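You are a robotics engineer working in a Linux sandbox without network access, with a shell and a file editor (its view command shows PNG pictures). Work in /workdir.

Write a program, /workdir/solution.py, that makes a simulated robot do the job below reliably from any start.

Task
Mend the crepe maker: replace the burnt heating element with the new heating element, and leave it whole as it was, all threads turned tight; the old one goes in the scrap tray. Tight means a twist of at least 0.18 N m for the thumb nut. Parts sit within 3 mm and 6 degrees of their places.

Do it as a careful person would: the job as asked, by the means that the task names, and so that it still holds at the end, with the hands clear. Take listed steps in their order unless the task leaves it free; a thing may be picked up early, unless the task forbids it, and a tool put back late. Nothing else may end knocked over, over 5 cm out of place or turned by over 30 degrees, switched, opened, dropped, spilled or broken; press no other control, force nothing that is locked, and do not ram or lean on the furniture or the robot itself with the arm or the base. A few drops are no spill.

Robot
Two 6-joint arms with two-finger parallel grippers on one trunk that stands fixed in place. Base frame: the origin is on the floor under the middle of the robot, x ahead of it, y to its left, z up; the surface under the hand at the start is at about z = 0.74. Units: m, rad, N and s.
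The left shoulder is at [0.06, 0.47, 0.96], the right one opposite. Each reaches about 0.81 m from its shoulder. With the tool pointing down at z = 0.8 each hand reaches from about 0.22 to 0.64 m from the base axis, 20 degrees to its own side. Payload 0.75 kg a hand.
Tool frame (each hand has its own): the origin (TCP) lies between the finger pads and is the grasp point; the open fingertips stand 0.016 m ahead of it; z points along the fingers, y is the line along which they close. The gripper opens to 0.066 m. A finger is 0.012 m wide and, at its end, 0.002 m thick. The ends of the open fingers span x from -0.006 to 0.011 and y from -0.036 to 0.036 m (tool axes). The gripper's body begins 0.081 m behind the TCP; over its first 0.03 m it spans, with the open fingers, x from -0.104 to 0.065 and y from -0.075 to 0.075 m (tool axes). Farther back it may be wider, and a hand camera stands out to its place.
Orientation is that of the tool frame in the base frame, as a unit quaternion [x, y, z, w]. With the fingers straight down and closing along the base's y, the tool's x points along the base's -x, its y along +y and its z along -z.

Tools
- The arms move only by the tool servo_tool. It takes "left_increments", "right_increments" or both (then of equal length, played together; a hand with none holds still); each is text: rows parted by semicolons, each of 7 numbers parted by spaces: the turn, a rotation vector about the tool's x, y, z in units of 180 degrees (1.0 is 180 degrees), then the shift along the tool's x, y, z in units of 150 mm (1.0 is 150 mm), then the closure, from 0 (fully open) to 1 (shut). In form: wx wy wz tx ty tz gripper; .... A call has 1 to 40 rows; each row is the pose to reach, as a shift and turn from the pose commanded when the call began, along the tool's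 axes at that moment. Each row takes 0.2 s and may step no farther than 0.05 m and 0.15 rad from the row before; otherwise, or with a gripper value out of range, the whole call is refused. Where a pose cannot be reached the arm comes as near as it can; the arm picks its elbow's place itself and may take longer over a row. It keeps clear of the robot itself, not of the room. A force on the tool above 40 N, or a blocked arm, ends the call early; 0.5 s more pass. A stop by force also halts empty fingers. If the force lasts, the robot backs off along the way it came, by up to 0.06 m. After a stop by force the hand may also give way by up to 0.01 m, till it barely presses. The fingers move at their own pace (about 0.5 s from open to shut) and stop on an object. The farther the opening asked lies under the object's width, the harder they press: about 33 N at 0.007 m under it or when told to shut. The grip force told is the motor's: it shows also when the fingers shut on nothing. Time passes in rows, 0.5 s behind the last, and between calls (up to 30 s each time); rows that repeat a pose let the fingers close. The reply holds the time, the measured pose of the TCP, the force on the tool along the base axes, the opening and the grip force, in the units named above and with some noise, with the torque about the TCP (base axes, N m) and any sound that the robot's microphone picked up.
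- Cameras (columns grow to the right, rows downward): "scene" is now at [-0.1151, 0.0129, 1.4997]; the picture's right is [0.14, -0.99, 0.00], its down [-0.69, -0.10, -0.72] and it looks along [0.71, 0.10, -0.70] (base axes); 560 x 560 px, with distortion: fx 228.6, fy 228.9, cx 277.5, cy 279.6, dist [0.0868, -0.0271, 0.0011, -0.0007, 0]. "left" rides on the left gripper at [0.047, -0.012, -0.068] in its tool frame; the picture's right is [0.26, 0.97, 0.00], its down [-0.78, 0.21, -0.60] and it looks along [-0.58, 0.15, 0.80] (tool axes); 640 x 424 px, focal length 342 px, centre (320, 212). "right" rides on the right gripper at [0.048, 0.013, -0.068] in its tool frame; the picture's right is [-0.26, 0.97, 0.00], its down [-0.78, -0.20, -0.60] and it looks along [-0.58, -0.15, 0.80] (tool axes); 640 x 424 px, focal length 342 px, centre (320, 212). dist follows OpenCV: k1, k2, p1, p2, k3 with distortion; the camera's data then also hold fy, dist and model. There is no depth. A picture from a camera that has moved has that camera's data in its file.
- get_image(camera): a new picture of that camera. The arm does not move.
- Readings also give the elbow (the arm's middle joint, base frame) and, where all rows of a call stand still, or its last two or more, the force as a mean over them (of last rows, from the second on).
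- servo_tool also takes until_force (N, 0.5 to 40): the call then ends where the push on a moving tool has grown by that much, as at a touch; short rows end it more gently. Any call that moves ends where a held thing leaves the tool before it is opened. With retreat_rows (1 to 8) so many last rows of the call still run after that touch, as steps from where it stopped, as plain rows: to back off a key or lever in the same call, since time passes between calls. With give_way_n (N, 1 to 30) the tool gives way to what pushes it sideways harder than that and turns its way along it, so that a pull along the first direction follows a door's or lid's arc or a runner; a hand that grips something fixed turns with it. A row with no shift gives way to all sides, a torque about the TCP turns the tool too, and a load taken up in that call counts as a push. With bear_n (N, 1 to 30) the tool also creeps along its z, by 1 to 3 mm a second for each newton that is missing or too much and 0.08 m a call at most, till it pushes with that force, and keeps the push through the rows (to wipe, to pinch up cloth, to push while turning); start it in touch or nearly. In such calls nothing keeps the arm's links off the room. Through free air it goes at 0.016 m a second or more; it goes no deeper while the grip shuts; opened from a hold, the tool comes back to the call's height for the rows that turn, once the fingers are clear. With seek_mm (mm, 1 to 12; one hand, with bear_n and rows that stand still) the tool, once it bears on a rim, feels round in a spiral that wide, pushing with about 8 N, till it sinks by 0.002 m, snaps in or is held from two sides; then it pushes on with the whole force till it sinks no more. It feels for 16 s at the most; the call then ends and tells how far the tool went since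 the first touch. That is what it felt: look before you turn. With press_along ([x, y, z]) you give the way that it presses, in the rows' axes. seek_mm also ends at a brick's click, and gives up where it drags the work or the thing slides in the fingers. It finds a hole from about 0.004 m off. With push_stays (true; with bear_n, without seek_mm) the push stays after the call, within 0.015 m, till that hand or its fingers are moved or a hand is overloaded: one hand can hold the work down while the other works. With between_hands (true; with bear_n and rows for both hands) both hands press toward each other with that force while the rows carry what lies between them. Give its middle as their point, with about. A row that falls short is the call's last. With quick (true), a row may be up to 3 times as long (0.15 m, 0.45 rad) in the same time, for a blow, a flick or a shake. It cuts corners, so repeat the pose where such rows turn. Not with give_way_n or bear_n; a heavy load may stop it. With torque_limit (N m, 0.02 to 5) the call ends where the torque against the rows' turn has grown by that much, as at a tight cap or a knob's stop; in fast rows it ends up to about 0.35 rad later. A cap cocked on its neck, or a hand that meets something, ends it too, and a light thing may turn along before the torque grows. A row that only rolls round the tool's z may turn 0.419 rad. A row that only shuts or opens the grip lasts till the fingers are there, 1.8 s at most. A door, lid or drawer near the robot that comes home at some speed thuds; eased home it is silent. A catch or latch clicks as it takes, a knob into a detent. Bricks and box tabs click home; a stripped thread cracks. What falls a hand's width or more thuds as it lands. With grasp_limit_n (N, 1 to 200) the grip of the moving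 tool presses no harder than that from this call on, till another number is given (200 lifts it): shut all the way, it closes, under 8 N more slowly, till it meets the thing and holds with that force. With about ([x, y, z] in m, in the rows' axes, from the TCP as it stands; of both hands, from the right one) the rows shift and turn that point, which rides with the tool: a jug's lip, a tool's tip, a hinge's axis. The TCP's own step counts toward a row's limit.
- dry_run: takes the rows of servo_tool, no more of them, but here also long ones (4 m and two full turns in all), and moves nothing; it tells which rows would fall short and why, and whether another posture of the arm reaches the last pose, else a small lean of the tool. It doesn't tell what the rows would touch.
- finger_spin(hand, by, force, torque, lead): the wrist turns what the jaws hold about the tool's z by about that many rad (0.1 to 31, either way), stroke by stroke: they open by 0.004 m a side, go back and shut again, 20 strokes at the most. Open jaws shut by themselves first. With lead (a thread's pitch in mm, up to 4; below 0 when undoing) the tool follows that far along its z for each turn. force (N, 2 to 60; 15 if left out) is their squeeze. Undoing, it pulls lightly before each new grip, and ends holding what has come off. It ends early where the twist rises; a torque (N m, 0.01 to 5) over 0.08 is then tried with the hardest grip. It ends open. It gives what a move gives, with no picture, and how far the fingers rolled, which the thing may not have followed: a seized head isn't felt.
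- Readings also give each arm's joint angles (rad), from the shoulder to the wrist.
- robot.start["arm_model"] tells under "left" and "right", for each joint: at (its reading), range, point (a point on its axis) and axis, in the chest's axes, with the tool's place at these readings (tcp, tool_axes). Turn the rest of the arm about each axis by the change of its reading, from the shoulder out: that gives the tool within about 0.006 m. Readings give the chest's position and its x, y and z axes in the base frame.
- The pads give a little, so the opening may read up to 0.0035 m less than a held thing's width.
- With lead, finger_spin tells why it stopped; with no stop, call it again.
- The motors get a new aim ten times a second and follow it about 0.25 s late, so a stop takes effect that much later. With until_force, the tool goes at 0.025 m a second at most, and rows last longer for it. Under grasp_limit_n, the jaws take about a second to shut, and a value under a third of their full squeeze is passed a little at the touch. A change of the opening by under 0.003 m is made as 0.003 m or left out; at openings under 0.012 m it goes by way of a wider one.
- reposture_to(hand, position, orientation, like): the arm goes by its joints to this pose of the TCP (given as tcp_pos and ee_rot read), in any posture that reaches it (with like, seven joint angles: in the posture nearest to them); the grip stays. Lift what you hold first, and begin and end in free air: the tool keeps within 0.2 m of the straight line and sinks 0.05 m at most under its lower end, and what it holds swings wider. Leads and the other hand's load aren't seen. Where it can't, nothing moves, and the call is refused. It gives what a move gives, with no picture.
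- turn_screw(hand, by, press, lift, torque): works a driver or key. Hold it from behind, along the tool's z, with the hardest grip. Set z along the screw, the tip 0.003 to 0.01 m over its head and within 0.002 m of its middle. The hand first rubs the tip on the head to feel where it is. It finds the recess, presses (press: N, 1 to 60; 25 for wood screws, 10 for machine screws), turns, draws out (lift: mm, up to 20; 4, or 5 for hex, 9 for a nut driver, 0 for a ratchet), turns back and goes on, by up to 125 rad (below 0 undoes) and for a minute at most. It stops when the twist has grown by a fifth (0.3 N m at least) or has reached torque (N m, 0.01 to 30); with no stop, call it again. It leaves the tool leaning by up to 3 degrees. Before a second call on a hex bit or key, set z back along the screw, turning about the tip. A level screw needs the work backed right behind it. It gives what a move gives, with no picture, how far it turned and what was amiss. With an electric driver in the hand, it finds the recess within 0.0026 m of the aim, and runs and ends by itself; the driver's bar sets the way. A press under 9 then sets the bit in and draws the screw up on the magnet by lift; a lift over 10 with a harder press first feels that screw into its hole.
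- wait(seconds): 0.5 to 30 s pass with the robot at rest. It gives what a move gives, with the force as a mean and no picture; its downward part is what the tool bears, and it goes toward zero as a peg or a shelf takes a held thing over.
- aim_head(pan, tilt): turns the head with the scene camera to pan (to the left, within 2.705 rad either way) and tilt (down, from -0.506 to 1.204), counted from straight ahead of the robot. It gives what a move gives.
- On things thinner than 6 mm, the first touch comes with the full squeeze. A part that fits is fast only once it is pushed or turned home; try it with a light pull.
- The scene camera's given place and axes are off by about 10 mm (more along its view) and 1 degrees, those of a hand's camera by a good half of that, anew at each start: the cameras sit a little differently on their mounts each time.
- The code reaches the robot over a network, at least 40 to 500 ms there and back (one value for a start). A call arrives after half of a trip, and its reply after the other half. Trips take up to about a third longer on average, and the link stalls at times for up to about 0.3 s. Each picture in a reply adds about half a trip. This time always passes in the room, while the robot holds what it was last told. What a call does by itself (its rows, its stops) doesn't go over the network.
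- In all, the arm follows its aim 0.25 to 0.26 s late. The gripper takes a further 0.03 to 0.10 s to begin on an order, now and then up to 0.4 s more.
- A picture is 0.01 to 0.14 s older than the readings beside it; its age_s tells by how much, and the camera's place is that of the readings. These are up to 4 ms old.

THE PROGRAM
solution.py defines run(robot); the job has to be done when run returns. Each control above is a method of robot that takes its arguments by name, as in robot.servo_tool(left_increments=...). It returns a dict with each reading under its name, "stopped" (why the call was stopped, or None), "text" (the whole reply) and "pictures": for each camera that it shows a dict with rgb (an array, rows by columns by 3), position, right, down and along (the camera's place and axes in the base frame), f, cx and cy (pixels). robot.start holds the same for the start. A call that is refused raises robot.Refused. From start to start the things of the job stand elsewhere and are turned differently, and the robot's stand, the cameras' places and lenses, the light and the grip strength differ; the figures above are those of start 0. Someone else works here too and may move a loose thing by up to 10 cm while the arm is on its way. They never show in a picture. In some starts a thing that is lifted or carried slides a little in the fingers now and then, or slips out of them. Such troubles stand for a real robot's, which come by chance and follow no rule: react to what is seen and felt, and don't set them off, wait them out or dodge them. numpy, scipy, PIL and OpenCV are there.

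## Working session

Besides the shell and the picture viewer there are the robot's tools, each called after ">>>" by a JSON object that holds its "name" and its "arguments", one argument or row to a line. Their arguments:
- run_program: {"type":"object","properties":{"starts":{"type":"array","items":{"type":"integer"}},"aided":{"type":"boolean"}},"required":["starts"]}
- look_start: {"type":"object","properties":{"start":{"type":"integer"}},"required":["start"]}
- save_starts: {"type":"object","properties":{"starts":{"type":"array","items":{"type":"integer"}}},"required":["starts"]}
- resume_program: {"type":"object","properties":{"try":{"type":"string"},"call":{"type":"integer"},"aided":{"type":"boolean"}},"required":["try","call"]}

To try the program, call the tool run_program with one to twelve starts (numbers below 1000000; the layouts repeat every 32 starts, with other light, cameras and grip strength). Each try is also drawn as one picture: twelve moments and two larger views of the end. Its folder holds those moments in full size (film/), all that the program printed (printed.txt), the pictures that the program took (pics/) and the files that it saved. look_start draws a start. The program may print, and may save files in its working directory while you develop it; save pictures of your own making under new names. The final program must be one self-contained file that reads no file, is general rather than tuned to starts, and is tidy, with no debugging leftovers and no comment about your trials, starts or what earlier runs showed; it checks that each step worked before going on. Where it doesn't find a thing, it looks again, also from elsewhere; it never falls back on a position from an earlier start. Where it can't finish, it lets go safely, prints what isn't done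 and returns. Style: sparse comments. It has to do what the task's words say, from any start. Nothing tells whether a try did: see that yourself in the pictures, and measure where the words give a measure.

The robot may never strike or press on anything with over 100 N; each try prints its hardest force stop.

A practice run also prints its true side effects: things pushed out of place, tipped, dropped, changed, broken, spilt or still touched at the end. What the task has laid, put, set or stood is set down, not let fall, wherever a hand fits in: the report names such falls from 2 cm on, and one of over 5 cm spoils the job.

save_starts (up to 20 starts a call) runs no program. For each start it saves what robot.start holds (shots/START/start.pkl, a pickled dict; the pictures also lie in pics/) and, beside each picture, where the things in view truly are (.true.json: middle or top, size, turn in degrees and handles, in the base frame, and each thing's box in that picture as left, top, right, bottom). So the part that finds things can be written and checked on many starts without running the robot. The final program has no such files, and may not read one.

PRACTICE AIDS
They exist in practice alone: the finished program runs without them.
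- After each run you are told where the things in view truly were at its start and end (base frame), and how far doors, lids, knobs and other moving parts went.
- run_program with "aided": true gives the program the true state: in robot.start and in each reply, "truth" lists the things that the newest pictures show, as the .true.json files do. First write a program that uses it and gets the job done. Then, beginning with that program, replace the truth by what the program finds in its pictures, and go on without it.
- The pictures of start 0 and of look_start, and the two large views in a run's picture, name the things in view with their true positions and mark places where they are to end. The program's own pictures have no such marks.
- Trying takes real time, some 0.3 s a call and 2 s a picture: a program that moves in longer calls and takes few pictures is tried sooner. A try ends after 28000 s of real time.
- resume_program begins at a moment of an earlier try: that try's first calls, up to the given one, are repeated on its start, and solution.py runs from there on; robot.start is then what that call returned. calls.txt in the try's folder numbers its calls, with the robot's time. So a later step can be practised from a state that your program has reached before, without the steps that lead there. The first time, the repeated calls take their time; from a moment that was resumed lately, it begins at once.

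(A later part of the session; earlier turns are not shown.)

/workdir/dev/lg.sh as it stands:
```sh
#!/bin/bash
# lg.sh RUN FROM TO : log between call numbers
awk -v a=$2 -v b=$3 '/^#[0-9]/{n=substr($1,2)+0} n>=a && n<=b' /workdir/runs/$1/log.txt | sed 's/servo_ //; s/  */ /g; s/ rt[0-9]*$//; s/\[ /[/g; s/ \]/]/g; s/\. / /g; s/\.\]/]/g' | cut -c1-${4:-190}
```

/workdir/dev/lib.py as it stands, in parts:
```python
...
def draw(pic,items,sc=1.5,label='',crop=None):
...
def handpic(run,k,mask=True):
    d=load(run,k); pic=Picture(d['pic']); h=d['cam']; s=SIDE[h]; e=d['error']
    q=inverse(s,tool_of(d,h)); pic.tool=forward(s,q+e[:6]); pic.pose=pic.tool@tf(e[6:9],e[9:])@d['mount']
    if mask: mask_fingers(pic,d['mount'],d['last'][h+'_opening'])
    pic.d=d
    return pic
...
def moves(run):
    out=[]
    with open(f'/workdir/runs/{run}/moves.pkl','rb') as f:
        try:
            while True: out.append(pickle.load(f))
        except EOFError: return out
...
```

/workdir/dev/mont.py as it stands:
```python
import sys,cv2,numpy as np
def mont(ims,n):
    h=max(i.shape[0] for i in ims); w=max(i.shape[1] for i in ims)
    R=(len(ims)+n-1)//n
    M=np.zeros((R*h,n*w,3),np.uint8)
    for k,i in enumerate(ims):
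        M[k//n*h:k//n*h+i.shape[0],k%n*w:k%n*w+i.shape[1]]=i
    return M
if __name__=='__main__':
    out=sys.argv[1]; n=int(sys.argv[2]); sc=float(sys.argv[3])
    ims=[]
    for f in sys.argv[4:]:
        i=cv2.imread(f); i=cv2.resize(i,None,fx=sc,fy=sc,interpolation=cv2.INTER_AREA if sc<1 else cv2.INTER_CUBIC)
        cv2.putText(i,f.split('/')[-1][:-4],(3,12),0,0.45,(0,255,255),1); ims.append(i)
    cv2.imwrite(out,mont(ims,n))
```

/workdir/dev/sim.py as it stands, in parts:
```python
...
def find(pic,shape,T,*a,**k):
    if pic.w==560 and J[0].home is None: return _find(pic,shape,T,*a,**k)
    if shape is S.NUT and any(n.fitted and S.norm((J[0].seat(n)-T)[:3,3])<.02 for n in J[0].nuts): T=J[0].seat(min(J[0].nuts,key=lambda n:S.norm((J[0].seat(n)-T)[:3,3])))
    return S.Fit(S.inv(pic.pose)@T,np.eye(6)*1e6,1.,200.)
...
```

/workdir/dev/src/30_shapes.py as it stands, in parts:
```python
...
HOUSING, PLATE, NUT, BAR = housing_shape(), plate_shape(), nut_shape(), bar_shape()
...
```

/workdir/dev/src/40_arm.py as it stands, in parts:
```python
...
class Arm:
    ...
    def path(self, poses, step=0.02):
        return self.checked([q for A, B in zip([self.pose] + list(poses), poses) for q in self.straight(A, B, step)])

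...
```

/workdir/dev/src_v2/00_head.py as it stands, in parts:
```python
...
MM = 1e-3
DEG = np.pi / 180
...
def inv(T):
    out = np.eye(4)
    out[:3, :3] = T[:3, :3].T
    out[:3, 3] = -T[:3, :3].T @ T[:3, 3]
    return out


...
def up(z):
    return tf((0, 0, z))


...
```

View /workdir/pics/a.png

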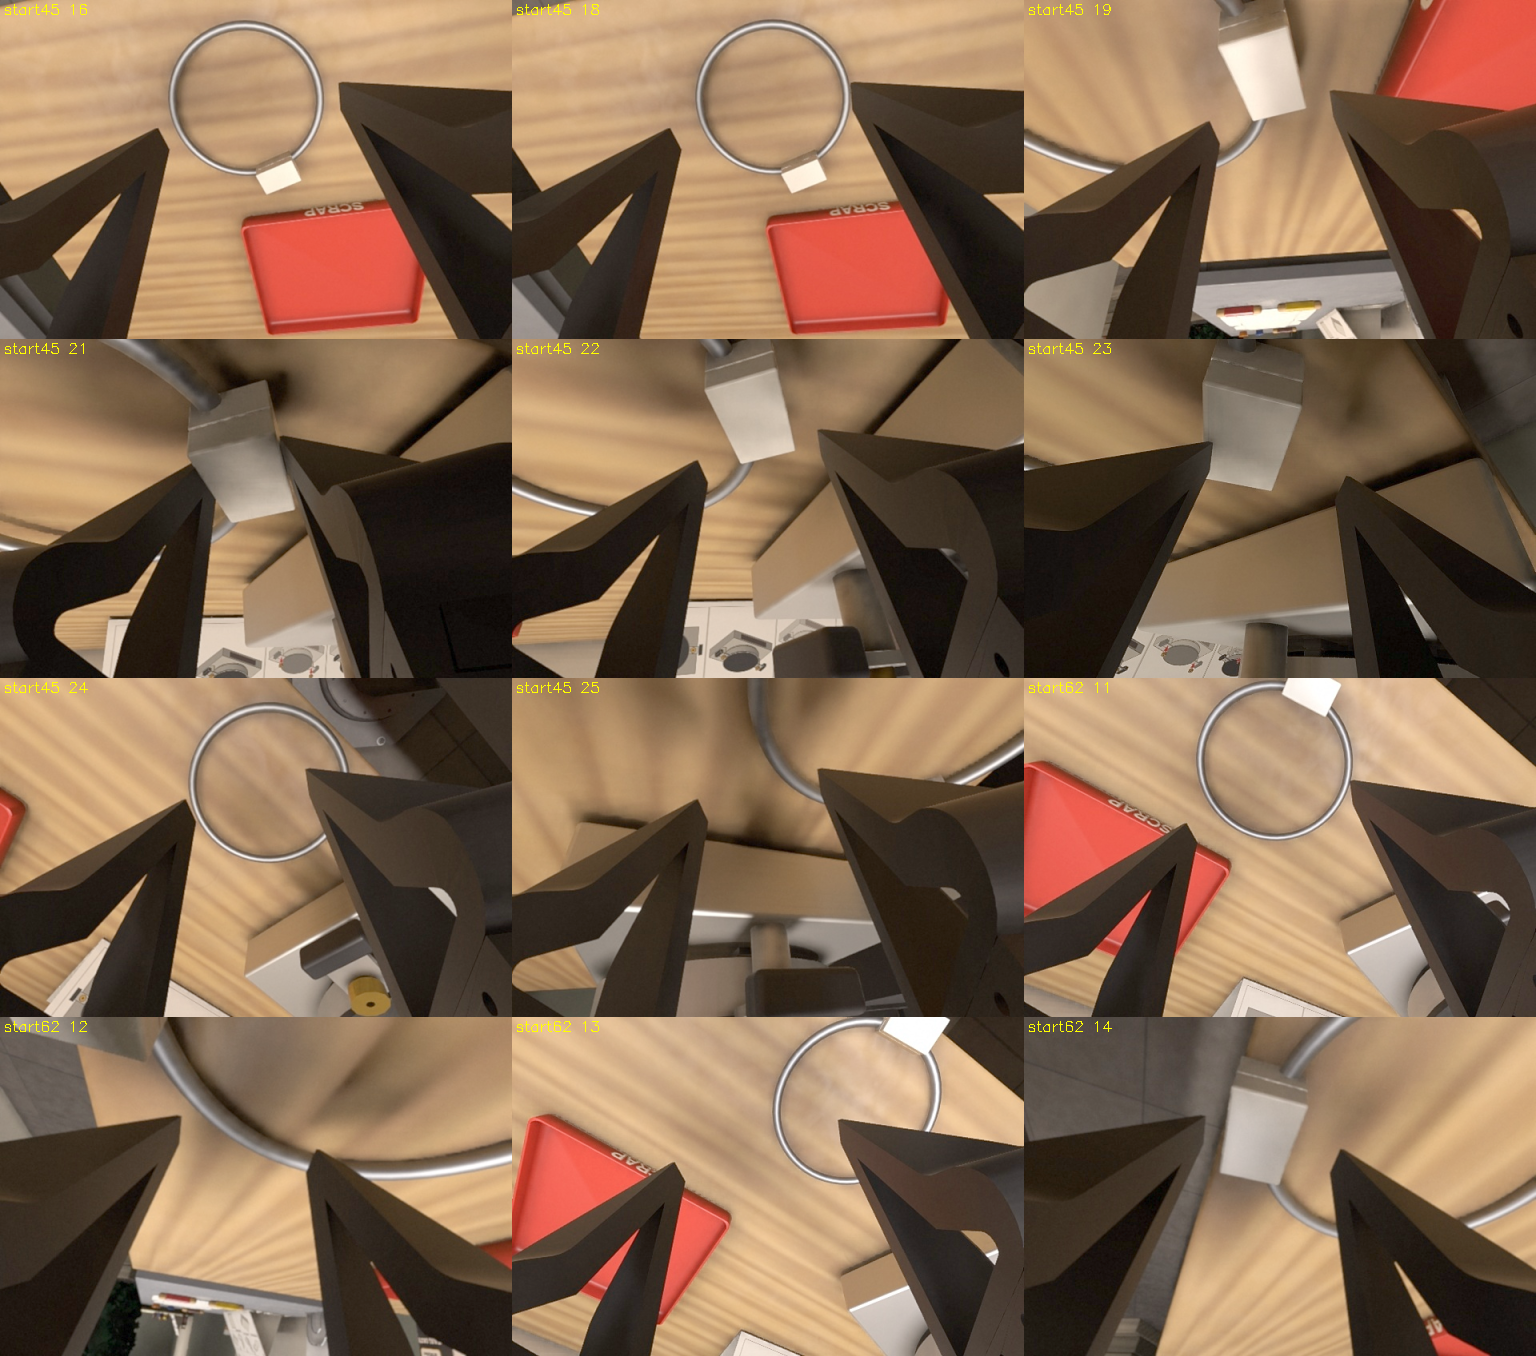

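```bash
cd /workdir/runs; ../dev/lg.sh 015_start45 65 68 170 ; python3 - <<'EOF'
import sys; sys.path.insert(0,'/workdir/dev')
from lib import *
for m in moves('015_start45'):
    if m['call'] in (66,68): print(m['call'],m['arm'],'q0',m['q0'],'\n cmd',np.array(m['cmd'])[-6:],'\n q',m['q'])
EOF
../dev/lg.sh 015_start58 368 400 200
```

```text
#65 130.6 left=40 L[287.8 -12.4 885.8] F[0.2, -0.7, 2.6] T[0.08, 0.1, -0.01] op 44.0/0
#66 132.0 left=4 L[287.2 -9 786.1] F[-1.1, -0.3, 5.7] T[-0.02, 0.07, -0.02] op 43.7/0
#67 pic 23 left
maker 0.71 179 12 [0.5 -0.2 0 -0 -0 -0.1] [0.7 -0.6 0.3 -0.1 0 -0]
spot new element 0.97 111 [1.1 3.6 0.7 -0.1 -0.2 0.2]
#68 133.8 left=2 L[294.6 -25.1 783.7] F[-4.4, 11.0, 16.6] T[-0.25, -0.03, -0.04] op 43.2/0
66 left q0 [-1.0447 -0.2767  2.1133  0.0434  1.3338 -0.5519] 
 cmd [[ 1.2639  0.7545  0.8855 -0.329   1.5893  1.7736]
 [ 1.2639  0.768   0.9601 -0.329   1.5135  1.7986]
 [ 1.2639  0.7892  1.0073 -0.3322  1.4492  1.8218]
 [ 1.2639  0.8168  1.0429 -0.3358  1.3897  1.8437]
 [ 1.2639  0.8502  1.0682 -0.3403  1.3347  1.8644]
 [ 1.2639  0.8888  1.0838 -0.3457  1.2839  1.8841]] 
 q [ 1.2627  0.9026  1.0965 -0.3565  1.2811  1.8803]
68 left q0 [ 1.2627  0.9026  1.0965 -0.3565  1.2811  1.8803] 
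 cmd [[ 1.2639  0.9366  1.068  -0.3487  1.2577  1.8969]
 [ 1.2639  0.9622  1.0453 -0.345   1.2378  1.9073]] 
 q [ 1.2605  0.9327  1.0387 -0.3575  1.2522  1.9091]
#368 645.4 left=22 L[379.6 -53.6 852.4] F[0.6, -0.6, 2.1] T[0.06, -0.02, 0.04] op 66.0/0
#369 pic 128 left
maker 0.00 0 12 [0 0 0 0 0 0] [-0 -0 -0 0 0 0]
spot plate 0.88 422 [1.7 -3.1 2.3 0 -0.3 0.2]
#370 647.3 left=4 L[372.8 -67.6 809.3] F[-6.3, 9.4, 1.4] T[0.07, -0.02, 0.0] op 66.0/0
#371 pic 129 left
maker 0.00 0 12 [0 0 0 0 0 0] [-0 -0 0 0 0 0]
spot plate 0.76 414 [-0.3 0.1 0.5 -0.1 -0.3 0.1]
#372 649.1 left=3 L[372.9 -76.5 785.7] F[-7.0, 9.6, 2.8] T[0.08, -0.05, -0.14] op 66.0/0
#373 650.6 left=1 right=1 L[372.8 -76.9 785.6] F[-5.7, 9.5, 3.1] T[-0.01, -0.02, -0.05] op 55.9/33 R[366.3 -413 783.7] F[-1.1, -0.7, -0.3] T[0.24, -0.2, -0.09] op 55.7/33
#374 652.0 left=4 right=4 L[371.6 -78 802.8] F[1.5, -3.1, -9.4] T[-0.26, -0.01, -0.2] op 55.7/33 R[366.2 -413.7 805.3] F[0.2, -0.1, -11.8] T[-0.03, -0.09, 0.05] op 55.7/33
#375 654.0 left=7 right=7 L[372.7 -75.6 935.2] F[-10.4, 14.3, -8.4] T[0.05, 0.07, -0.13] op 55.7/33 R[366.4 -413 926.8] F[0.6, 0.3, -7.6] T[0.23, -0.19, 0.16] op 55.7/33
#376 pic 130 left
load 0.79 372 18 [-0 0.9 -0 0 -0.1 -0.2] tilt 1.0
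maker 0.00 0 12 [0 0 0 0 0 0] [-0 -0 -0 0 0 0]
#377 pic 131 right
load 0.80 345 18 [-0.3 -1.7 2.9 -0.1 0.9 -0.1] tilt 1.4
maker 0.00 0 12 [0 0 0 0 0 0] [-0 0 -0 0 0 0]
plate [368.8 -245.1 886.5 0.9 0.9 -91.2] [[-10.4, 14.3, -8.4], [0.6, 0.3, -7.6]]
#378 659.6 left=20 right=20 L[448.3 353.3 922.2] F[-5.3, -0.2, -6.2] T[-0.14, -0.37, 0.23] op 55.7/33 R[361.1 26.7 923.8] F[-7.5, -12.6, -5.9] T[0.41, 0.32, 0.08] op 55.7/33
#379 pic 132 left
load 0.80 373 18 [-0.8 0.8 -2.3 -0.2 0.8 0.3] tilt 0.6
maker 0.91 269 12 [-1.4 -1 -0 -0 -0 -0] [-0.9 -0.9 0.8 -0.3 0.1 -0.1]
#380 pic 133 right
load 0.64 281 18 [-0.4 -0.4 -0.7 -0.3 0.2 0.1] tilt 0.1
load 0.64 280 60 [-0.4 -0.4 -0.7 -0.3 0.2 0.1] tilt 0.1
maker 0.79 197 12 [2.2 -1.4 -0 0 -0 -0.6] [-0.7 -1.2 3.2 -0.4 1.1 0.1]
plate [402.2 187 878.5 -0.5 -0.3 -104.9] [[-5.3, -0.2, -6.2], [-7.5, -12.6, -5.9]]
#381 662.4 left=2 right=2 L[448.6 353.3 900.9] F[-0.8, 0.5, -2.0] T[0.28, 0.12, 0.05] op 55.7/33 R[366.1 27.9 898.5] F[-0.5, 0.9, -1.4] T[-0.09, -0.04, -0.03] op 55.7/34
#382 pic 134 left
load 0.82 379 18 [-0.3 -0.2 -1.3 0.4 0.4 -0.1] tilt 0.5
maker 0.78 178 12 [-0.3 -0.4 -0 0 -0 -0] [0.7 -0.1 0.8 0.3 -0.6 -0.1]
#383 pic 135 right
load 0.66 287 18 [-0.5 -0.4 -0.6 -0.3 0.2 0.1] tilt 0.5
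maker 0.85 212 12 [1.1 -0.6 -0 -0 0 -0.1] [0.6 -1.9 3.1 -0.2 0.4 0.1]
#384 664.8 left=3 right=3 L[447.4 350.6 885.5] F[1.2, 0.4, -2.7] T[0.27, -0.03, 0.2] op 55.7/33 R[359.6 28.2 884.2] F[1.2, 0.6, -1.8] T[-0.06, 0.13, 0.13] op 55.7/33
#385 pic 136 left
load 0.83 383 18 [-0.3 0.3 -0.9 0.1 0.3 0.1] tilt 0.8
maker 0.73 170 12 [-0.2 0.1 0 -0 0 -0] [-0.8 1.1 -2.9 0.4 1 0.2]
#386 pic 137 right
load 0.65 275 18 [-0.3 -0.1 1.7 0.1 0.6 0.1] tilt 0.6
load 0.65 276 60 [-0.3 -0.1 1.7 0.1 0.6 0.1] tilt 0.6
maker 0.92 178 12 [0.4 -0.2 0 0 -0 -0] [1.8 -1.1 0.6 0.4 -0.7 -0.1]
** !! put the plate back: the plate is not where it was expected (call 386)
#387 667.6 left=2 right=2 L[445.7 349.8 883.5] F[1.1, -1.5, -4.5] T[0.1, -0.16, 0.41] op 55.7/33 R[357.7 27.7 875.3] F[-3.9, -3.3, -2.8] T[0.4, -0.11, -0.01] op 55.9/33
#388 669.0 left=4 right=4 L[445.3 349.7 901.5] F[0.7, -0.4, -10.1] T[0.04, -0.49, 0.18] op 55.7/33 R[357.2 27.8 889.5] F[-0.6, 0.0, -7.2] T[0.47, 0.24, -0.04] op 55.7/33
#389 670.0 left=2 right=2 L[445.2 349.5 925.5] F[1.1, -2.3, -9.1] T[0.17, -0.07, 0.27] op 55.7/33 R[355.5 27.5 931.6] F[-7.9, -13.4, -6.5] T[0.0, 0.05, 0.11] op 55.7/33
#390 pic 138 left
load 0.81 361 18 [-0.7 0.5 -5.8 -0.2 1.8 0.2] tilt 2.1
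maker 0.90 295 12 [0.2 0.1 0 -0 0 0.1] [-0.3 -1.1 1.8 -0.6 -0.2 -0.1]
#391 pic 139 right
load 0.71 281 18 [-1.5 -0.1 7.9 0.8 2.7 0.2] tilt 2.2
maker 0.85 221 12 [0.2 -0.1 -0 -0 0 -0] [-0.6 -1.2 2.2 -0.7 0.8 0.3]
plate [398.4 185.8 883.1 -1 -0.7 -105.7] [[1.1, -2.3, -9.1], [-7.9, -13.4, -6.5]]
#392 672.0 left=1 right=1 L[446.8 353.6 926.9] F[2.3, 0.9, -9.8] T[0.08, -0.03, 0.12] op 55.7/33 R[358.9 30.8 926.9] F[6.2, 12.6, -2.7] T[-0.01, 0.03, -0.13] op 55.7/33
#393 pic 140 left
load 0.75 335 18 [-0.1 -0.4 0.1 0.2 -0 -0.2] tilt 0.7
maker 0.90 285 12 [-0.1 0.1 0 -0 -0 0] [-0.5 -1 1.3 -0.5 -0.1 -0.2]
#394 pic 141 right
load 0.77 298 18 [-0.4 0.3 4 -0.5 1.2 -0.2] tilt 0.2
maker 0.78 226 12 [0.1 0.1 -0 -0 0 0] [-0.4 -0.4 1 -0.3 0.4 0.1]
plate [401 190.2 882 -0.2 -0.2 -105.5] [[2.3, 0.9, -9.8], [6.2, 12.6, -2.7]]
#395 674.2 left=2 right=2 L[448.1 351.2 903.4] F[0.8, 0.4, -2.0] T[0.32, 0.31, 0.11] op 55.7/33 R[361.1 28.5 896.3] F[5.6, 11.9, -3.2] T[-0.19, -0.09, -0.15] op 55.7/33
#396 pic 142 left
load 0.76 338 18 [-0.6 0.5 -3.4 0.4 1.1 0.2] tilt 1.1
maker 0.76 185 12 [-0.2 0 -0 0 0 -0.1] [-0.2 -0 -0.4 0.1 0.1 -0.1]
#397 pic 143 right
load 0.75 289 18 [-0.6 0 3.4 0.3 1.2 0.1] tilt 1.3
maker 0.85 204 12 [0.3 -0.3 -0 -0 0 -0] [0.2 -1.2 1.8 -0.4 0.3 0.2]
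#398 676.5 left=3 right=3 L[447.2 350.5 885.5] F[-1.6, 0.1, -1.9] T[0.09, -0.25, 0.17] op 55.7/33 R[359.8 27.9 885.1] F[-4.3, -6.0, -5.1] T[-0.01, 0.24, 0.12] op 55.7/33
#399 pic 144 left
load 0.80 350 18 [-0.3 -0.4 0.2 -0.5 0 -0] tilt 0.8
maker 0.76 176 12 [-0.4 -0.2 0 0 -0 -0.1] [0.1 0.4 -0.7 0.3 0 0]
#400 pic 145 right
load 0.78 302 18 [-0.2 0.1 0.6 -0 0.2 -0] tilt 0.4
maker 0.90 128 12 [0.1 -0 0 0 -0 0] [0.9 0.9 -2.3 1.2 -0.9 -0.5]
aim [array([-2.2, -0.7, -8.9]), array([1.2, -1.6, -8.6])] [array([0 , 16.7, 0 , -0 , -6.3, 0]), array([0 , 11.2, 0 , 7.9, -6.1, 0])]
```

```bash
cd /workdir/runs; ../dev/lg.sh 015_start58 401 424 200 | grep -v "pic " | cut -c1-210; python3 - <<'EOF'
import sys; sys.path.insert(0,'/workdir/dev')
from lib import *
R=[]
for run in sorted(glob.glob('/workdir/runs/015*')):
  for m in moves(run.split('/')[-1]):
    if m['free'] and m['ok'] and len(m['cmd'])>=3:
        c=np.array(m['cmd']); R.append(np.r_[c[-1]-c[-2],m['q']-c[-1],m['op']<.03])
R=np.array(R); R=R[R[:,12]==0]
for j in range(6):
    s=R[:,j]; e=R[:,6+j]*np.sign(s)
    print('joint',j,*['| %s n%d %.1f+-%.1f'%(a,k.sum(),1e3*e[k].mean(),1e3*e[k].std()) for a,b in ((3,8),(8,15),(15,25),(25,40),(40,70),(70,400)) for k in [(abs(s)>a*1e-3)&(abs(s)<=b*1e-3)] if k.sum()>3])
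EOF
```

```text
#401 678.7 left=2 right=2 L[447.1 350.9 879.8] F[0.8, 0.1, -0.2] T[-0.11, 0.12, -0.16] op 55.7/33 R[359.3 29.2 880] F[0.8, 1.0, -2.3] T[-0.27, 0.08, 0.22] op 55.7/33
load 0.82 360 18 [-0.1 -0.1 0.1 -0.1 0 -0] tilt 0.8
maker 0.78 179 12 [-0.4 -0.7 0 -0 0 0.1] [-1.6 0.3 -3.1 0.6 1.4 0.3]
load 0.77 295 18 [0 0 -0.1 -0 -0 -0] tilt 0.2
maker 0.81 117 12 [0.1 -0 0 0 -0 -0.1] [1.7 -0.9 0.1 0.1 -0.8 -0]
aim [array([-2.4, -1.1, -2.7]), array([2.1, -0.9, -2.7])] [array([0 , 0 , 0 , -2.2, 0 , 0]), array([0 , 0 , 0 , 4.4, -0 , 0])]
#404 680.7 left=1 right=1 L[446.9 350.7 878.7] F[0.7, -0.5, -1.1] T[-0.16, 0.11, -0.14] op 55.7/33 R[358.6 29.5 878.8] F[-2.1, -5.1, -4.0] T[0.01, 0.01, 0.23] op 55.7/33
load 0.82 362 18 [0 -0 0 -0 0 -0] tilt 0.9
maker 0.77 184 12 [0.4 2.8 -0 -0 0 -0.5] [-0.4 0.7 -5.3 -1.5 1.5 -0.9]
load 0.77 296 18 [-0 -0 0 -0 0 0] tilt 0.2
maker 0.82 119 12 [0 -0.2 0 0 -0 0.1] [1.4 -0.8 -0.6 0.3 -0.8 0]
aim [array([-1.8, 2.7, -2.6]), array([2.1, -0.7, -2])] [array([0 , 0 , 0 , 6.3, -13 , 0]), array([0 , 0 , 0 , 3.2, 0 , 0])]
#407 683.0 left=2 right=2 L[446.1 350.8 877] F[-3.0, 0.5, -2.0] T[-0.02, 0.34, -0.26] op 55.7/33 R[359.7 28.9 877.3] F[-6.0, -9.4, -5.7] T[0.06, -0.2, 0.15] op 55.7/33
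load 0.81 361 18 [0.1 0.2 0 0.2 -0 0] tilt 1.1
maker 0.77 179 12 [-0.1 -1.2 0 -0 0 0.2] [-1.1 0.5 -3.3 0.5 1.2 0.3]
load 0.77 295 18 [0 -0 -0 -0 -0 0] tilt 0.3
maker 0.82 119 12 [-0 0 0 0 -0 -0] [1.7 -1.7 1 -0.6 -0.6 0.3]
aim [array([-2.3, 1.1, -0.5]), array([2.2, -0.4, -0.1])] [array([0., 0., 0., 0., -5., 0]), array([0., 0., 0., 0., 0., 0])]
#410 685.0 left=1 right=1 L[447.3 350.3 876.8] F[-0.9, 0.7, -1.0] T[0.03, 0.65, -0.42] op 55.7/33 R[359.9 29.2 876.8] F[-4.4, -7.7, -5.7] T[-0.23, -0.34, 0.14] op 55.7/33
load 0.80 353 18 [0.1 -0.1 0.3 -0 -0.1 -0] tilt 1.3
maker 0.77 179 12 [-0.2 -1 0 -0 0 0.2] [-1.3 0.2 -2.3 0.6 1.1 0.3]
load 0.76 294 18 [0 0.1 -0.3 0 -0.1 -0] tilt 0.1
maker 0.85 121 12 [-0.1 -0 0 0 -0 -0] [1.5 -1.6 0.9 -0.6 -0.6 0.3]
aim [array([-2.7, -1.1, 0.4]), array([2.3, -1.3, 0.3])] [array([0 , -0 , 0 , -3.4, 4.4, 0]), array([0 , -0 , 0 , 6.2, 0 , 0])]
#413 687.0 left=1 right=1 L[447.1 350.5 875.5] F[-2.1, 0.8, -1.6] T[0.15, 0.6, -0.1] op 55.7/32 R[359.3 29.8 876.4] F[-1.4, -1.3, -4.5] T[-0.3, -0.59, 0.21] op 55.7/33
load 0.80 355 18 [0 -0.1 0.1 -0 -0 -0] tilt 1.4
maker 0.78 182 12 [-0.2 -0.5 0 -0 0 0.1] [-1 0.3 -2.4 0.5 1.1 0.3]
load 0.77 298 18 [0 -0.1 -0.2 -0 -0.1 0] tilt 0.2
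maker 0.86 125 12 [-0 0.1 0 -0 0 -0] [1.7 -1.8 1.2 -0.8 -0.6 0.4]
aim [array([-2.9, -1.4, 1.4]), array([2.5, -0.8, 0.8])] [array([0 , -0 , 0 , -3.8, 6.4, 0]), array([0 , -0 , 0 , 3.9, 0 , 0])]
#416 688.9 left=1 right=1 L[446.3 350.6 874.5] F[2.7, 0.1, -2.6] T[-0.15, 0.55, -0.27] op 55.7/33 R[358.6 30.9 875.8] F[-0.1, -0.7, -4.8] T[-0.38, -0.43, 0.22] op 55.7/33
#417 689.7 left=1 right=1 L[445.3 351.2 872.5] F[-2.3, 0.8, -1.7] T[-0.21, 0.06, -0.24] op 55.7/33 R[357.3 31 874.4] F[-2.4, -5.6, -4.7] T[0.07, -0.1, 0.19] op 55.7/33
load 0.81 360 18 [0.2 0 0.6 0.1 -0.2 0] tilt 1.8
maker 0.77 178 12 [0.1 0.1 0 -0 0 0] [-0.6 0.5 -2.7 0.1 0.9 0.1]
load 0.78 298 18 [0 0 -0.2 0 -0.1 -0] tilt 0.7
maker 0.88 131 12 [-0.3 -0 -0 -0 0 0] [1.6 -2 1.3 -0.9 -0.5 0.5]
sunk [array([2.6, -0.6, 15.8]), array([-2.7, -1.1, 16.8])] [[-2.3, 0.8, -1.7], [-2.4, -5.6, -4.7]]
#420 692.4 left=4 right=4 L[447.4 353.4 859.6] F[0.0, 2.7, 5.1] T[-0.17, 0.22, -0.24] op 55.7/33 R[359.5 33.6 874.9] F[-0.5, 1.7, 16.7] T[-0.62, -0.03, -0.14] op 55.7/33
plate down [-1.1 0.5 10.7 0 -3.6 -0.2] [[0.0, 2.7, 5.1], [-0.5, 1.7, 16.7]]
#421 693.3 left=2 right=2 L[446.9 352.9 858.5] F[2.9, -0.9, 0.1] T[-0.28, 0.05, 0.02] op 55.7/34 R[359.2 33.4 875.3] F[-6.0, -7.2, 2.7] T[-0.06, 0.08, 0.04] op 55.7/33
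#422 694.3 left=1 right=1 L[446.1 353.6 858.4] F[-0.4, 0.2, 0.3] T[-0.02, -0.04, 0.11] op 65.8/0 R[359 31.6 871.6] F[-6.7, -9.8, 0.0] T[0.12, -0.01, -0.04] op 65.8/0
#423 695.5 left=3 right=3 L[448.4 370.3 889.1] F[-0.3, -0.2, -4.2] T[-0.03, -0.1, -0.03] op 65.8/0 R[358.9 25.3 900.9] F[5.6, 9.9, -0.6] T[-0.09, 0.05, 0.03] op 65.8/0
maker 0.55 413 60 [0 0 0 0 0 0] [1.1 -3.1 7 -1.1 -2.1 -1]
** !! put the plate back: the maker is not where it was expected (call 424)
joint 0 | 3 n72 -4.1+-3.9 | 8 n36 -5.4+-3.5 | 15 n23 -2.5+-6.6 | 25 n30 -0.3+-4.9 | 40 n98 7.8+-9.3 | 70 n54 1.7+-7.7
joint 1 | 3 n39 -15.5+-17.7 | 8 n98 -12.1+-8.9 | 15 n157 -9.6+-11.9 | 25 n142 -10.6+-13.9 | 40 n106 -6.5+-12.0 | 70 n17 -0.5+-12.4
joint 2 | 3 n109 -5.2+-8.4 | 8 n90 -5.9+-10.4 | 15 n100 -4.9+-13.7 | 25 n98 -7.5+-15.1 | 40 n79 -7.3+-15.9 | 70 n61 -5.8+-20.0
joint 3 | 3 n132 -4.0+-12.7 | 8 n70 -2.6+-12.7 | 15 n31 -4.5+-15.2 | 25 n32 -5.9+-13.2 | 40 n13 -4.5+-7.2 | 70 n7 0.4+-8.3
joint 4 | 3 n86 -2.2+-9.1 | 8 n68 -1.1+-9.0 | 15 n108 -3.5+-8.9 | 25 n108 -2.9+-7.4 | 40 n147 -3.1+-8.4 | 70 n46 -4.1+-8.7
joint 5 | 3 n110 -4.6+-7.7 | 8 n45 -6.0+-13.0 | 15 n62 -3.4+-10.2 | 25 n45 -0.6+-16.9 | 40 n88 1.3+-14.6 | 70 n61 -5.3+-8.5
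```

```bash
cd /workdir/runs; for s in 35 41 62; do echo == $s; awk '/^STATE 12 /{p=1} /^STATE 13 /{p=0} p' 015_start$s/log.txt | grep "^aim\|^sunk\|^plate\|\*\*" | sed 's/array//g; s/  */ /g' | cut -c1-170; done; cd ../dev; python3 - <<'EOF'
from lib import *
ims=[]
for run,ks in (('015_start58',(134,135,146,147,154,155)),):
  for k in ks:
    pic=handpic(run,k); M=inv(pic.pose)@pic.d['anchor']
    f=find(pic,PLATE,pic.d['anchor']@up(.0725+.025),np.array([6*MM]*3+[2*DEG]*3),reach=60)
    ims.append(draw(pic,[(PLATE,f.T,(0,255,0)),(HOUSING,M,(0,0,255),[(PLATE,f.T)])],1.2,'%d %.2f'%(k,f.share)))
cv2.imwrite('/workdir/pics/a.png',mont(ims,2))
EOF
```

```text
== 35
plate [ 355.9 -197.8 881.8 -0.1 -0.1 -89.8] [[0.0, 0.2, -9.4], [0.8, 2.5, -8.0]]
plate [ 371. 241.2 877.3 0.5 0.4 -100.5] [[7.6, -0.9, -6.9], [-7.4, -13.2, -6.7]]
aim [([-0.8, -0.5, -7.9]), ([ 2.9, -1.4, -9. ])] [([ 0. , 17.8, 0. , 6. , -5.6, 0. ]), ([ 0. , 10.8, 0. , 5.4, 0. , 0. ])]
aim [([-2.6, 0.2, -1.9]), ([ 1.1, 1.5, -2.5])] [([ 0. , 0. , 0. , -3.5, -4. , 0. ]), ([ 0. , 0. , 0. , -5.5, -8.1, 0. ])]
aim [([-1.4, -0.1, -1. ]), ([ 2.7, -0.2, -1.3])] [([ 0. , 0. , 0. , 3.5, -0. , 0. ]), ([ 0. , 0. , 0. , -0. , 2.6, 0. ])]
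aim [([-1.1, -0.4, -0.3]), ([ 3.4, -1.1, 0.6])] [([0. , 0. , 0. , 5.6, 2.7, 0. ]), ([ 0. , -0. , 0. , 3.1, 8. , 0. ])]
aim [([-2.8, 0.1, -0.2]), ([ 2. , -1.1, 1. ])] [([ 0., 0., 0., -0., -0., 0.]), ([ 0. , -0. , 0. , 6.4, 0. , 0. ])]
aim [([-2.8, -0.3, -0.1]), ([ 2.3, -1.4, 1.5])] [([ 0., -0., 0., -0., 0., 0.]), ([ 0. , -0. , 0. , 7.2, 2.4, 0. ])]
sunk [([ 2.5, 0.2, 16.5]), ([-2.7, 1.5, 14.9])] [[-5.0, 1.8, -2.2], [-2.8, -6.1, -4.4]]
plate down [-0.3 2.3 -0.6 -0. 0.3 -0.1] [[0.3, -0.9, -2.4], [1.3, 0.2, -2.2]]
** seated plate 0.91 [ 1.1 0.5 -0.2 -0.2 -0. -0.2] [ 1.1 -0. -0.2]
** seated plate 0.74 [-0.2 -0.4 -0.2 -0.2 0.2 0.2] [-0.1 0.3 -0.7]
== 41
plate [ 366.8 -244. 879.5 0.3 0.3 -89.7] [[-2.9, 3.9, -8.2], [-0.4, 1.9, -10.2]]
plate [ 398.4 198.6 880.8 0.9 0.7 -102.5] [[1.9, -2.3, -8.4], [-8.4, -13.0, -6.5]]
aim [([-2.4, 0.3, -5.8]), ([ 2. , 1. , -6.2])] [([ 0. , 9.9, 0. , 0. , -7.6, 0. ]), ([ 0. , 7.1, 0. , -4.3, -6.8, 0. ])]
aim [([-2. , 0.4, -1.9]), ([ 3. , 0.7, -1.8])] [([ 0. , 0. , 0. , 3.8, -2.9, 0. ]), ([ 0. , 0. , 0. , -4.1, -0. , 0. ])]
aim [([-1.8, 0.4, -0.6]), ([ 3.3, 0.4, -0.3])] [([ 0. , 0. , 0. , 4.8, -0. , 0. ]), ([ 0. , 0. , 0. , -3.3, 2.4, 0. ])]
aim [([-1.5, 0.6, -0.5]), ([3.5, 0.2, 0.7])] [([ 0. , 0. , 0. , 6.6, -0. , 0. ]), ([ 0. , -0. , 0. , -2.7, 4.9, 0. ])]
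aim [([-2.8, 0.3, -0.6]), ([ 3. , -0.8, 2.9])] [([ 0., 0., 0., 0., -0., 0.]), ([ 0. , -0. , 0. , 3.4, 4.1, 0. ])]
aim [([-3.2, 0.8, -0.4]), ([ 2.1, -1.3, 3.5])] [([ 0. , 0. , 0. , -0. , -4.4, 0. ]), ([ 0. , -0. , 0. , 6.8, 2.3, 0. ])]
sunk [([ 3.3, -0.6, 19.2]), ([-2.1, 1.5, 15.1])] [[-2.3, 2.7, 3.3], [-0.7, 0.9, -1.0]]
sunk [([ 3.1, -0.5, 15.8]), ([-2.1, 1. , 14.9])] [[-2.5, 1.2, -1.6], [-3.3, -3.8, -5.2]]
plate down [-0.8 1.4 -0.5 0.1 0.2 0.3] [[1.3, 0.1, 5.5], [1.3, 1.7, -1.1]]
** seated plate 0.76 [ 1.1 0.1 0. -0.2 -0.3 -0.2] [ 0.9 -0.4 1. ]
** seated plate 0.77 [-1. 0.3 -0.7 0. 0. 0.1] [-0.9 0.5 -0.8]
== 62
plate [ 351.2 -214.5 883.9 0.7 0.7 -89.6] [[-6.6, 9.8, -7.2], [0.4, 1.4, -9.0]]
plate [ 425.7 217.6 876.9 0. 0. -113.3] [[-9.4, -0.9, -6.3], [-7.0, -11.0, -6.0]]
aim [([-2.5, -0.3, -8.6]), ([ 2.1, -1.7, -8.2])] [([ 0. , 14.9, 0. , -0. , -6.6, 0. ]), ([ 0. , 10.3, 0. , 10. , -6.1, 0. ])]
aim [([-2.6, -0.1, -1.6]), ([ 2.1, 0.2, -2. ])] [([ 0., 0., 0., -0., -0., 0.]), ([ 0., 0., 0., -0., -3., 0.])]
aim [([-2.7, -0.1, -0.6]), ([ 2.1, 0.3, -1. ])] [([ 0., 0., 0., -0., -0., 0.]), ([ 0. , 0. , 0. , -0. , -2.6, 0. ])]
aim [([-2.7, -0. , -0. ]), ([ 2.3, 0.5, -0.4])] [([ 0., -0., 0., -0., -0., 0.]), ([ 0. , 0. , 0. , -2.5, -0. , 0. ])]
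aim [([-2.7, 0.1, 0.3]), ([2.4, 0.6, 0. ])] [([ 0., -0., 0., -0., -0., 0.]), ([ 0. , 0. , 0. , -3.2, -0. , 0. ])]
aim [([-2.6, 0.4, 0.6]), ([2.4, 0.8, 0.4])] [([ 0., -0., 0., 0., -0., 0.]), ([ 0. , -0. , 0. , -4.7, -0. , 0. ])]
sunk [([ 2.3, -0.6, 16.4]), ([-2.3, 0.3, 15.5])] [[-6.5, -0.1, -2.4], [1.2, 0.9, -0.9]]
plate down [ 0.1 1.5 -0.5 -0. 0.4 0.1] [[-2.1, -0.2, 0.9], [1.0, 1.6, -0.5]]
** seated plate 0.83 [ 0.8 0.4 -0.2 -0.2 -0. 0. ] [ 0.8 0.6 -0.1]
** seated plate 0.78 [-2.5 0.7 -1.2 0.2 0.1 0. ] [-2.4 0.6 -1.4]
** plate not seated
```

View /workdir/pics/a.png

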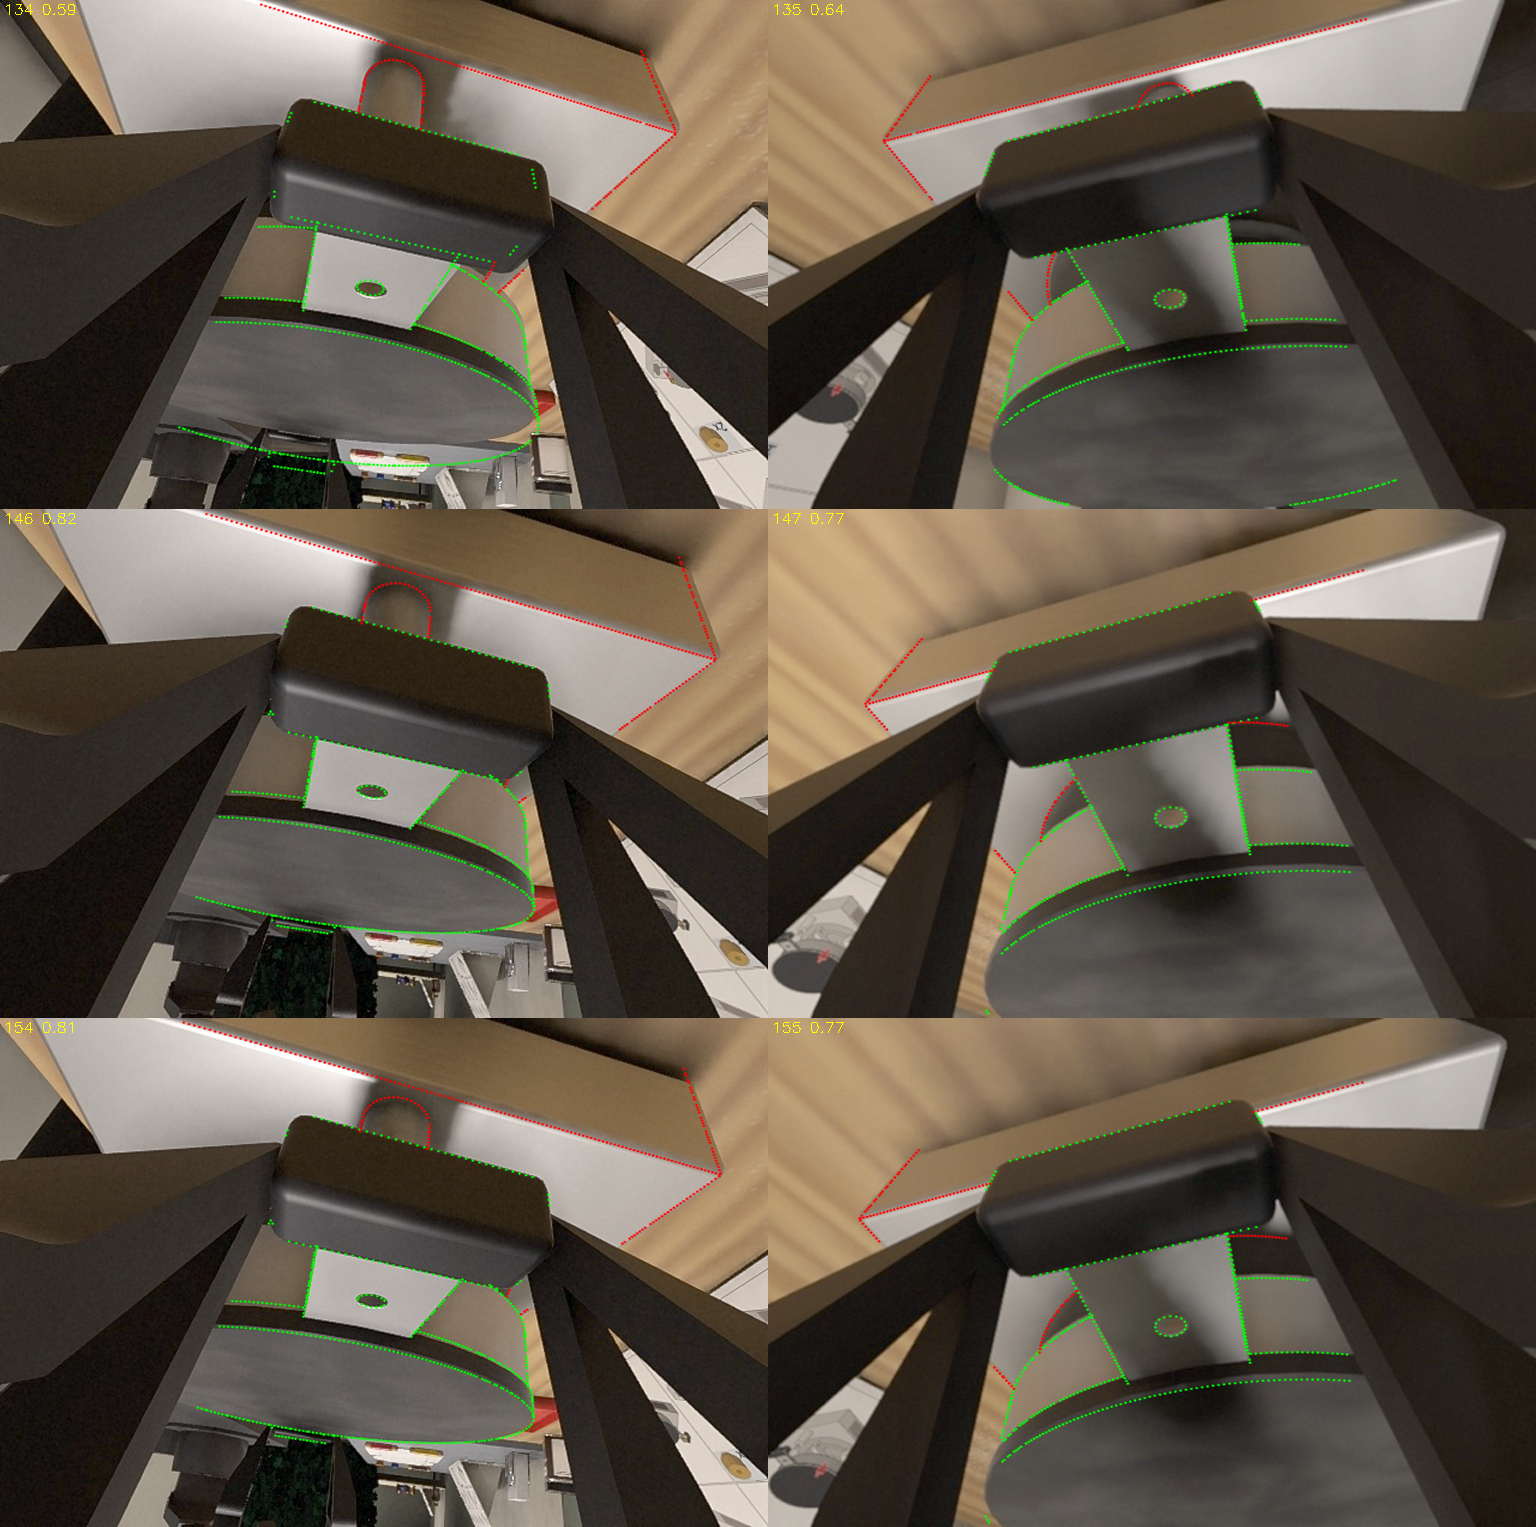

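```bash
cd /workdir/runs; ../dev/lg.sh 015_start35 572 591 160 | grep -v "pic "; echo; ../dev/lg.sh 015_start41 560 580 160; echo;  ../dev/lg.sh 015_start41 20 30 160; grep -h "\*\* tow" 015*/log.txt | sed 's/  */ /g' | cut -c1-70 | paste - - | column -t -s$'\t'
```

```text
load 0.93 132 18 [0 -0 0 0 0.2 -0.1] tilt 1.6
maker 0.00 0 12 [0 0 0 0 0 0] [0 0 -0 0 0 0]
#573 1146.4 right=2 R[598 -331.7 767.3] F[-11.4, -2.8, 2.0] T[-0.05, 0.08, 0.12] op 25.7/33
#574 1148.3 right=1 R[597.4 -331.4 767.3] F[-2.2, -0.1, -0.3] T[-0.09, -0.02, 0.01] op 43.9/0
#575 1149.6 right=2 R[598.7 -332.2 797.7] F[2.2, 0.1, -4.5] T[0.03, -0.02, 0.03] op 43.9/0
spot burnt element 0.98 204 [0.1 3.4 -0.9 0.1 0 0.8]
** in tray [0.0761 0.0852 0.0029]
STATE 16 call 576 rt 5110
slide [374 242.7 739.7 0.2 0.1 -100.1] [470 76.2 740 0 -0 -86.3]
#577 1156.7 right=28 R[202.3 -700.8 982.6] F[3.4, -3.9, 1.3] T[0.06, -0.03, -0.08] op 43.9/0
#578 1162.9 left=27 L[348.2 125.8 881.1] F[0.7, -0.3, 2.5] T[0.06, 0.07, -0.01] op 55.8/0
maker 0.71 265 12 [-0.6 0.2 -0.1 0 -0 -0.2] [-0 1.5 -0.4 -0.1 -0.2 -0.8]
#580 1165.0 left=3 L[353 123.1 856.6] F[0.5, -1.2, 2.7] T[0.05, 0.03, -0.01] op 55.8/0
#581 1166.7 left=1 L[351.4 123.1 855.9] F[-1.9, 0.3, 3.4] T[-0.01, -0.22, 0.09] op 36.0/33
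#582 1171.1 left=18 L[495.5 -20.3 854] F[-20.0, 27.1, 5.5] T[0.01, -0.11, 0.22] op 36.0/33
#583 1172.4 left=3 L[498.1 -31.4 851.6] F[-17.4, 33.6, 5.6] T[0.02, -0.12, -0.3] op 36.0/33
** tow 1 34 [-21 -15 11] [-17.4, 33.6, 5.6]
#584 1173.6 left=2 L[498.3 -31.1 852] F[-6.8, 6.6, 3.3] T[0.16, -0.2, 0.11] op 35.6/33
#585 1174.8 left=1 L[498.3 -31.3 852.1] F[-6.4, 7.1, 0.5] T[0.09, 0.02, 0.0] op 55.8/0
#586 1176.1 left=3 L[498.5 -28.6 884.5] F[6.8, -7.4, -2.4] T[-0.03, -0.06, 0.08] op 55.8/0
maker 0.37 137 84 [0 0 0 0 0 0] [33.6 14.4 -1.9 5.1 -9.7 -4.8]
** !! slide the maker back: the maker is not where it was expected (call 587)
#588 1178.7 left=2 right=2 L[499.5 -29.1 889] F[-3.8, 3.3, -2.2] T[-0.05, -0.09, 0.08] op 55.8/0 R[200.7 -699 981.6] F[0.2, -1.4, -0.2] T[-0.13, 0.01, -0.04] op
#589 1180.2 left=3 L[498.9 -30 933.7] F[3.4, -3.9, -3.9] T[-0.06, -0.06, -0.04] op 55.8/0
slide [469 89.1 740 0 0 -76.2] [470 76.2 740 0 -0 -86.3]
#590 1181.7 left=3 L[502 -31.9 906.6] F[1.0, -1.3, 2.5] T[0.09, 0.01, -0.02] op 55.8/0
maker 0.31 127 60 [0 0 0 0 0 0] [24 -6.1 0.6 -1.5 -8.5 3.8]
** !! slide the maker back: the maker is not where it was expected (call 591)

#560 1147.0 right=29 R[600 -393.4 784.1] F[2.3, -0.2, 0.7] T[-0.12, 0.07, 0.08] op 25.7/32
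#561 pic 194 right
load 0.94 135 18 [0.1 -0.1 -0.4 -0.3 0.2 -0.1] tilt 1.3
maker 0.00 0 12 [0 0 0 0 0 0] [0 -0 -0 0 0 0]
#562 1149.0 right=2 R[598.5 -382.9 773.2] F[1.7, 0.6, 1.0] T[0.01, 0.09, 0.1] op 25.7/33
#563 1150.1 right=1 R[598.4 -383.1 772.7] F[-1.3, -0.4, 1.8] T[0.05, 0.11, 0.05] op 43.7/0
#564 1151.3 right=2 R[596.5 -383.2 802.8] F[0.7, -0.4, -3.1] T[-0.02, -0.09, -0.01] op 43.7/0
#565 pic 195 right
spot burnt element 0.96 208 [-2.6 8.6 -2.6 0.4 0 0.6]
** in tray [0.0783 0.0903 0.0009]
STATE 16 call 565 rt 5147
slide [397.1 203.9 739.4 -0.2 0.1 -102.4] [502.3 76.6 740 -0 0 -100.3]
#566 1158.1 right=26 R[199 -693.9 986.2] F[3.3, -3.7, 1.6] T[0.07, 0.01, -0.08] op 43.7/0
#567 1165.0 left=30 L[370.7 89.2 882.6] F[1.1, -0.3, 1.8] T[0.07, 0.07, -0.01] op 55.8/0
#568 pic 196 left
maker 0.86 300 12 [-0.1 -0.1 -0.1 0 -0 -0.2] [-0.1 0.4 -0 -0.2 -0 -0.6]
#569 1167.4 left=3 L[370 84 858.1] F[1.4, -1.3, 2.8] T[0.05, 0.06, -0.02] op 55.8/0
#570 1169.1 left=1 L[369.9 84 857.6] F[-1.0, 1.3, 3.0] T[0.08, -0.11, 0.18] op 35.9/33
#571 1172.9 left=15 L[494.2 -19 853.2] F[-21.1, 27.4, 5.4] T[-0.02, -0.11, 0.42] op 36.3/33
#572 1174.8 left=3 L[495.9 -29.4 850.8] F[0.5, -0.1, 0.5] T[0.07, -0.42, 0.21] op 35.9/33 stopped in row 3 (left hand): the force on the tool passed its limit a
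** tow 1 34 [-18 -15 12] [0.5, -0.1, 0.5]
#573 1176.0 left=2 L[495.8 -29.4 850.8] F[2.2, -2.1, -1.0] T[0.14, -0.15, 0.03] op 35.9/33 stops so far: 1, the hardest at 40 N
#574 1177.2 left=1 L[496.1 -29.4 850.8] F[1.4, -0.7, 0.6] T[0.02, 0.13, -0.01] op 55.8/0 stops so far: 1, the hardest at 40 N
#575 1178.6 left=3 L[493.4 -28.8 891.5] F[11.5, -11.3, -0.7] T[0.02, -0.01, 0.08] op 55.8/0 stops so far: 1, the hardest at 40 N
#576 pic 197 left
maker 0.52 176 84 [0 0 0 0 0 0] [-31.5 -4.7 11.4 -2.4 5.3 0.3]
** !! slide the maker back: the maker is not where it was expected (call 576)
#577 1181.3 left=2 right=2 L[493.6 -28.9 891.4] F[2.5, -3.6, -1.4] T[0.07, 0.08, 0.0] op 55.8/0 R[196.8 -693.1 984.8] F[-1.6, 2.0, 1.0] T[0.0, -0.04, 0.07] op 4
#578 1182.5 left=2 L[493.2 -29.7 930.4] F[1.1, -1.0, -3.8] T[-0.02, -0.06, -0.06] op 55.8/0 stops so far: 1, the hardest at 40 N
slide [475.3 92.8 740 0 0 -80.4] [502.3 76.6 740 -0 0 -100.3]
#579 1185.5 left=11 L[456 217.7 900.5] F[-0.7, -1.2, 3.3] T[0.04, 0.05, 0.08] op 55.8/0 stops so far: 1, the hardest at 40 N
#580 pic 198 left
maker 0.45 356 60 [0 0 0 0 0 0] [-29.2 -2.4 -8.4 -0.1 4.3 0.9]
** !! slide the maker back: the maker is not where it was expected (call 580)

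#20 37.9 left=11 L[526.2 202.7 896.7] F[1.0, -1.5, 2.8] T[0.04, 0.0, 0.07] op 56.2/0
#21 pic 9 left
maker 0.82 478 12 [1.6 -0.9 0 -0 0 -0.1] [-0.2 -0 0.1 0.1 0.2 -0]
#22 40.2 left=3 L[524.5 200.8 859.9] F[2.5, -0.3, 2.1] T[0.06, -0.01, -0.11] op 56.2/0
#23 41.9 left=1 L[524.1 200.4 859.2] F[-1.4, 1.9, 3.5] T[0.0, 0.09, 0.07] op 35.9/33
#24 45.6 left=16 L[438.3 283.2 867] F[-3.7, 3.9, -2.8] T[-1.35, 0.01, -0.52] op 9.4/33 stopped in row 13 (left hand): the held thing left the tool; the commande
** tow -1 0 [-22 63 -3] [-3.7, 3.9, -2.8]
#25 46.8 left=2 L[438.3 283.3 867] F[-5.2, 3.5, -3.0] T[-1.19, -0.36, -0.23] op 9.4/33
#26 49.1 left=1 L[438.3 283.1 867.1] F[-1.5, 0.5, -0.3] T[0.0, -0.07, -0.05] op 55.4/0
#27 50.3 left=2 L[438.3 282.5 897] F[0.4, 2.0, -3.4] T[-0.1, -0.03, -0.07] op 55.4/0
#28 pic 10 left
maker 0.75 506 84 [21.2 1.3 -0.3 0 -0.1 0.5] [0.1 0.1 -0 0.1 -0.1 -0]
slide [452.6 134 739.7 -0 -0.1 -84.6] [400 220 740 -0 -0 -97]
#29 57.3 left=15 L[462.6 4.1 892.7] F[1.8, -2.3, 2.4] T[0.12, 0.07, 0.05] op 55.4/0
#30 pic 11 left
maker 0.94 493 12 [2.6 -1.8 0.1 -0.1 -0 -0.2] [0.4 -0 -0.4 -0.1 -0.2 0.1]bash: column: command not found
```

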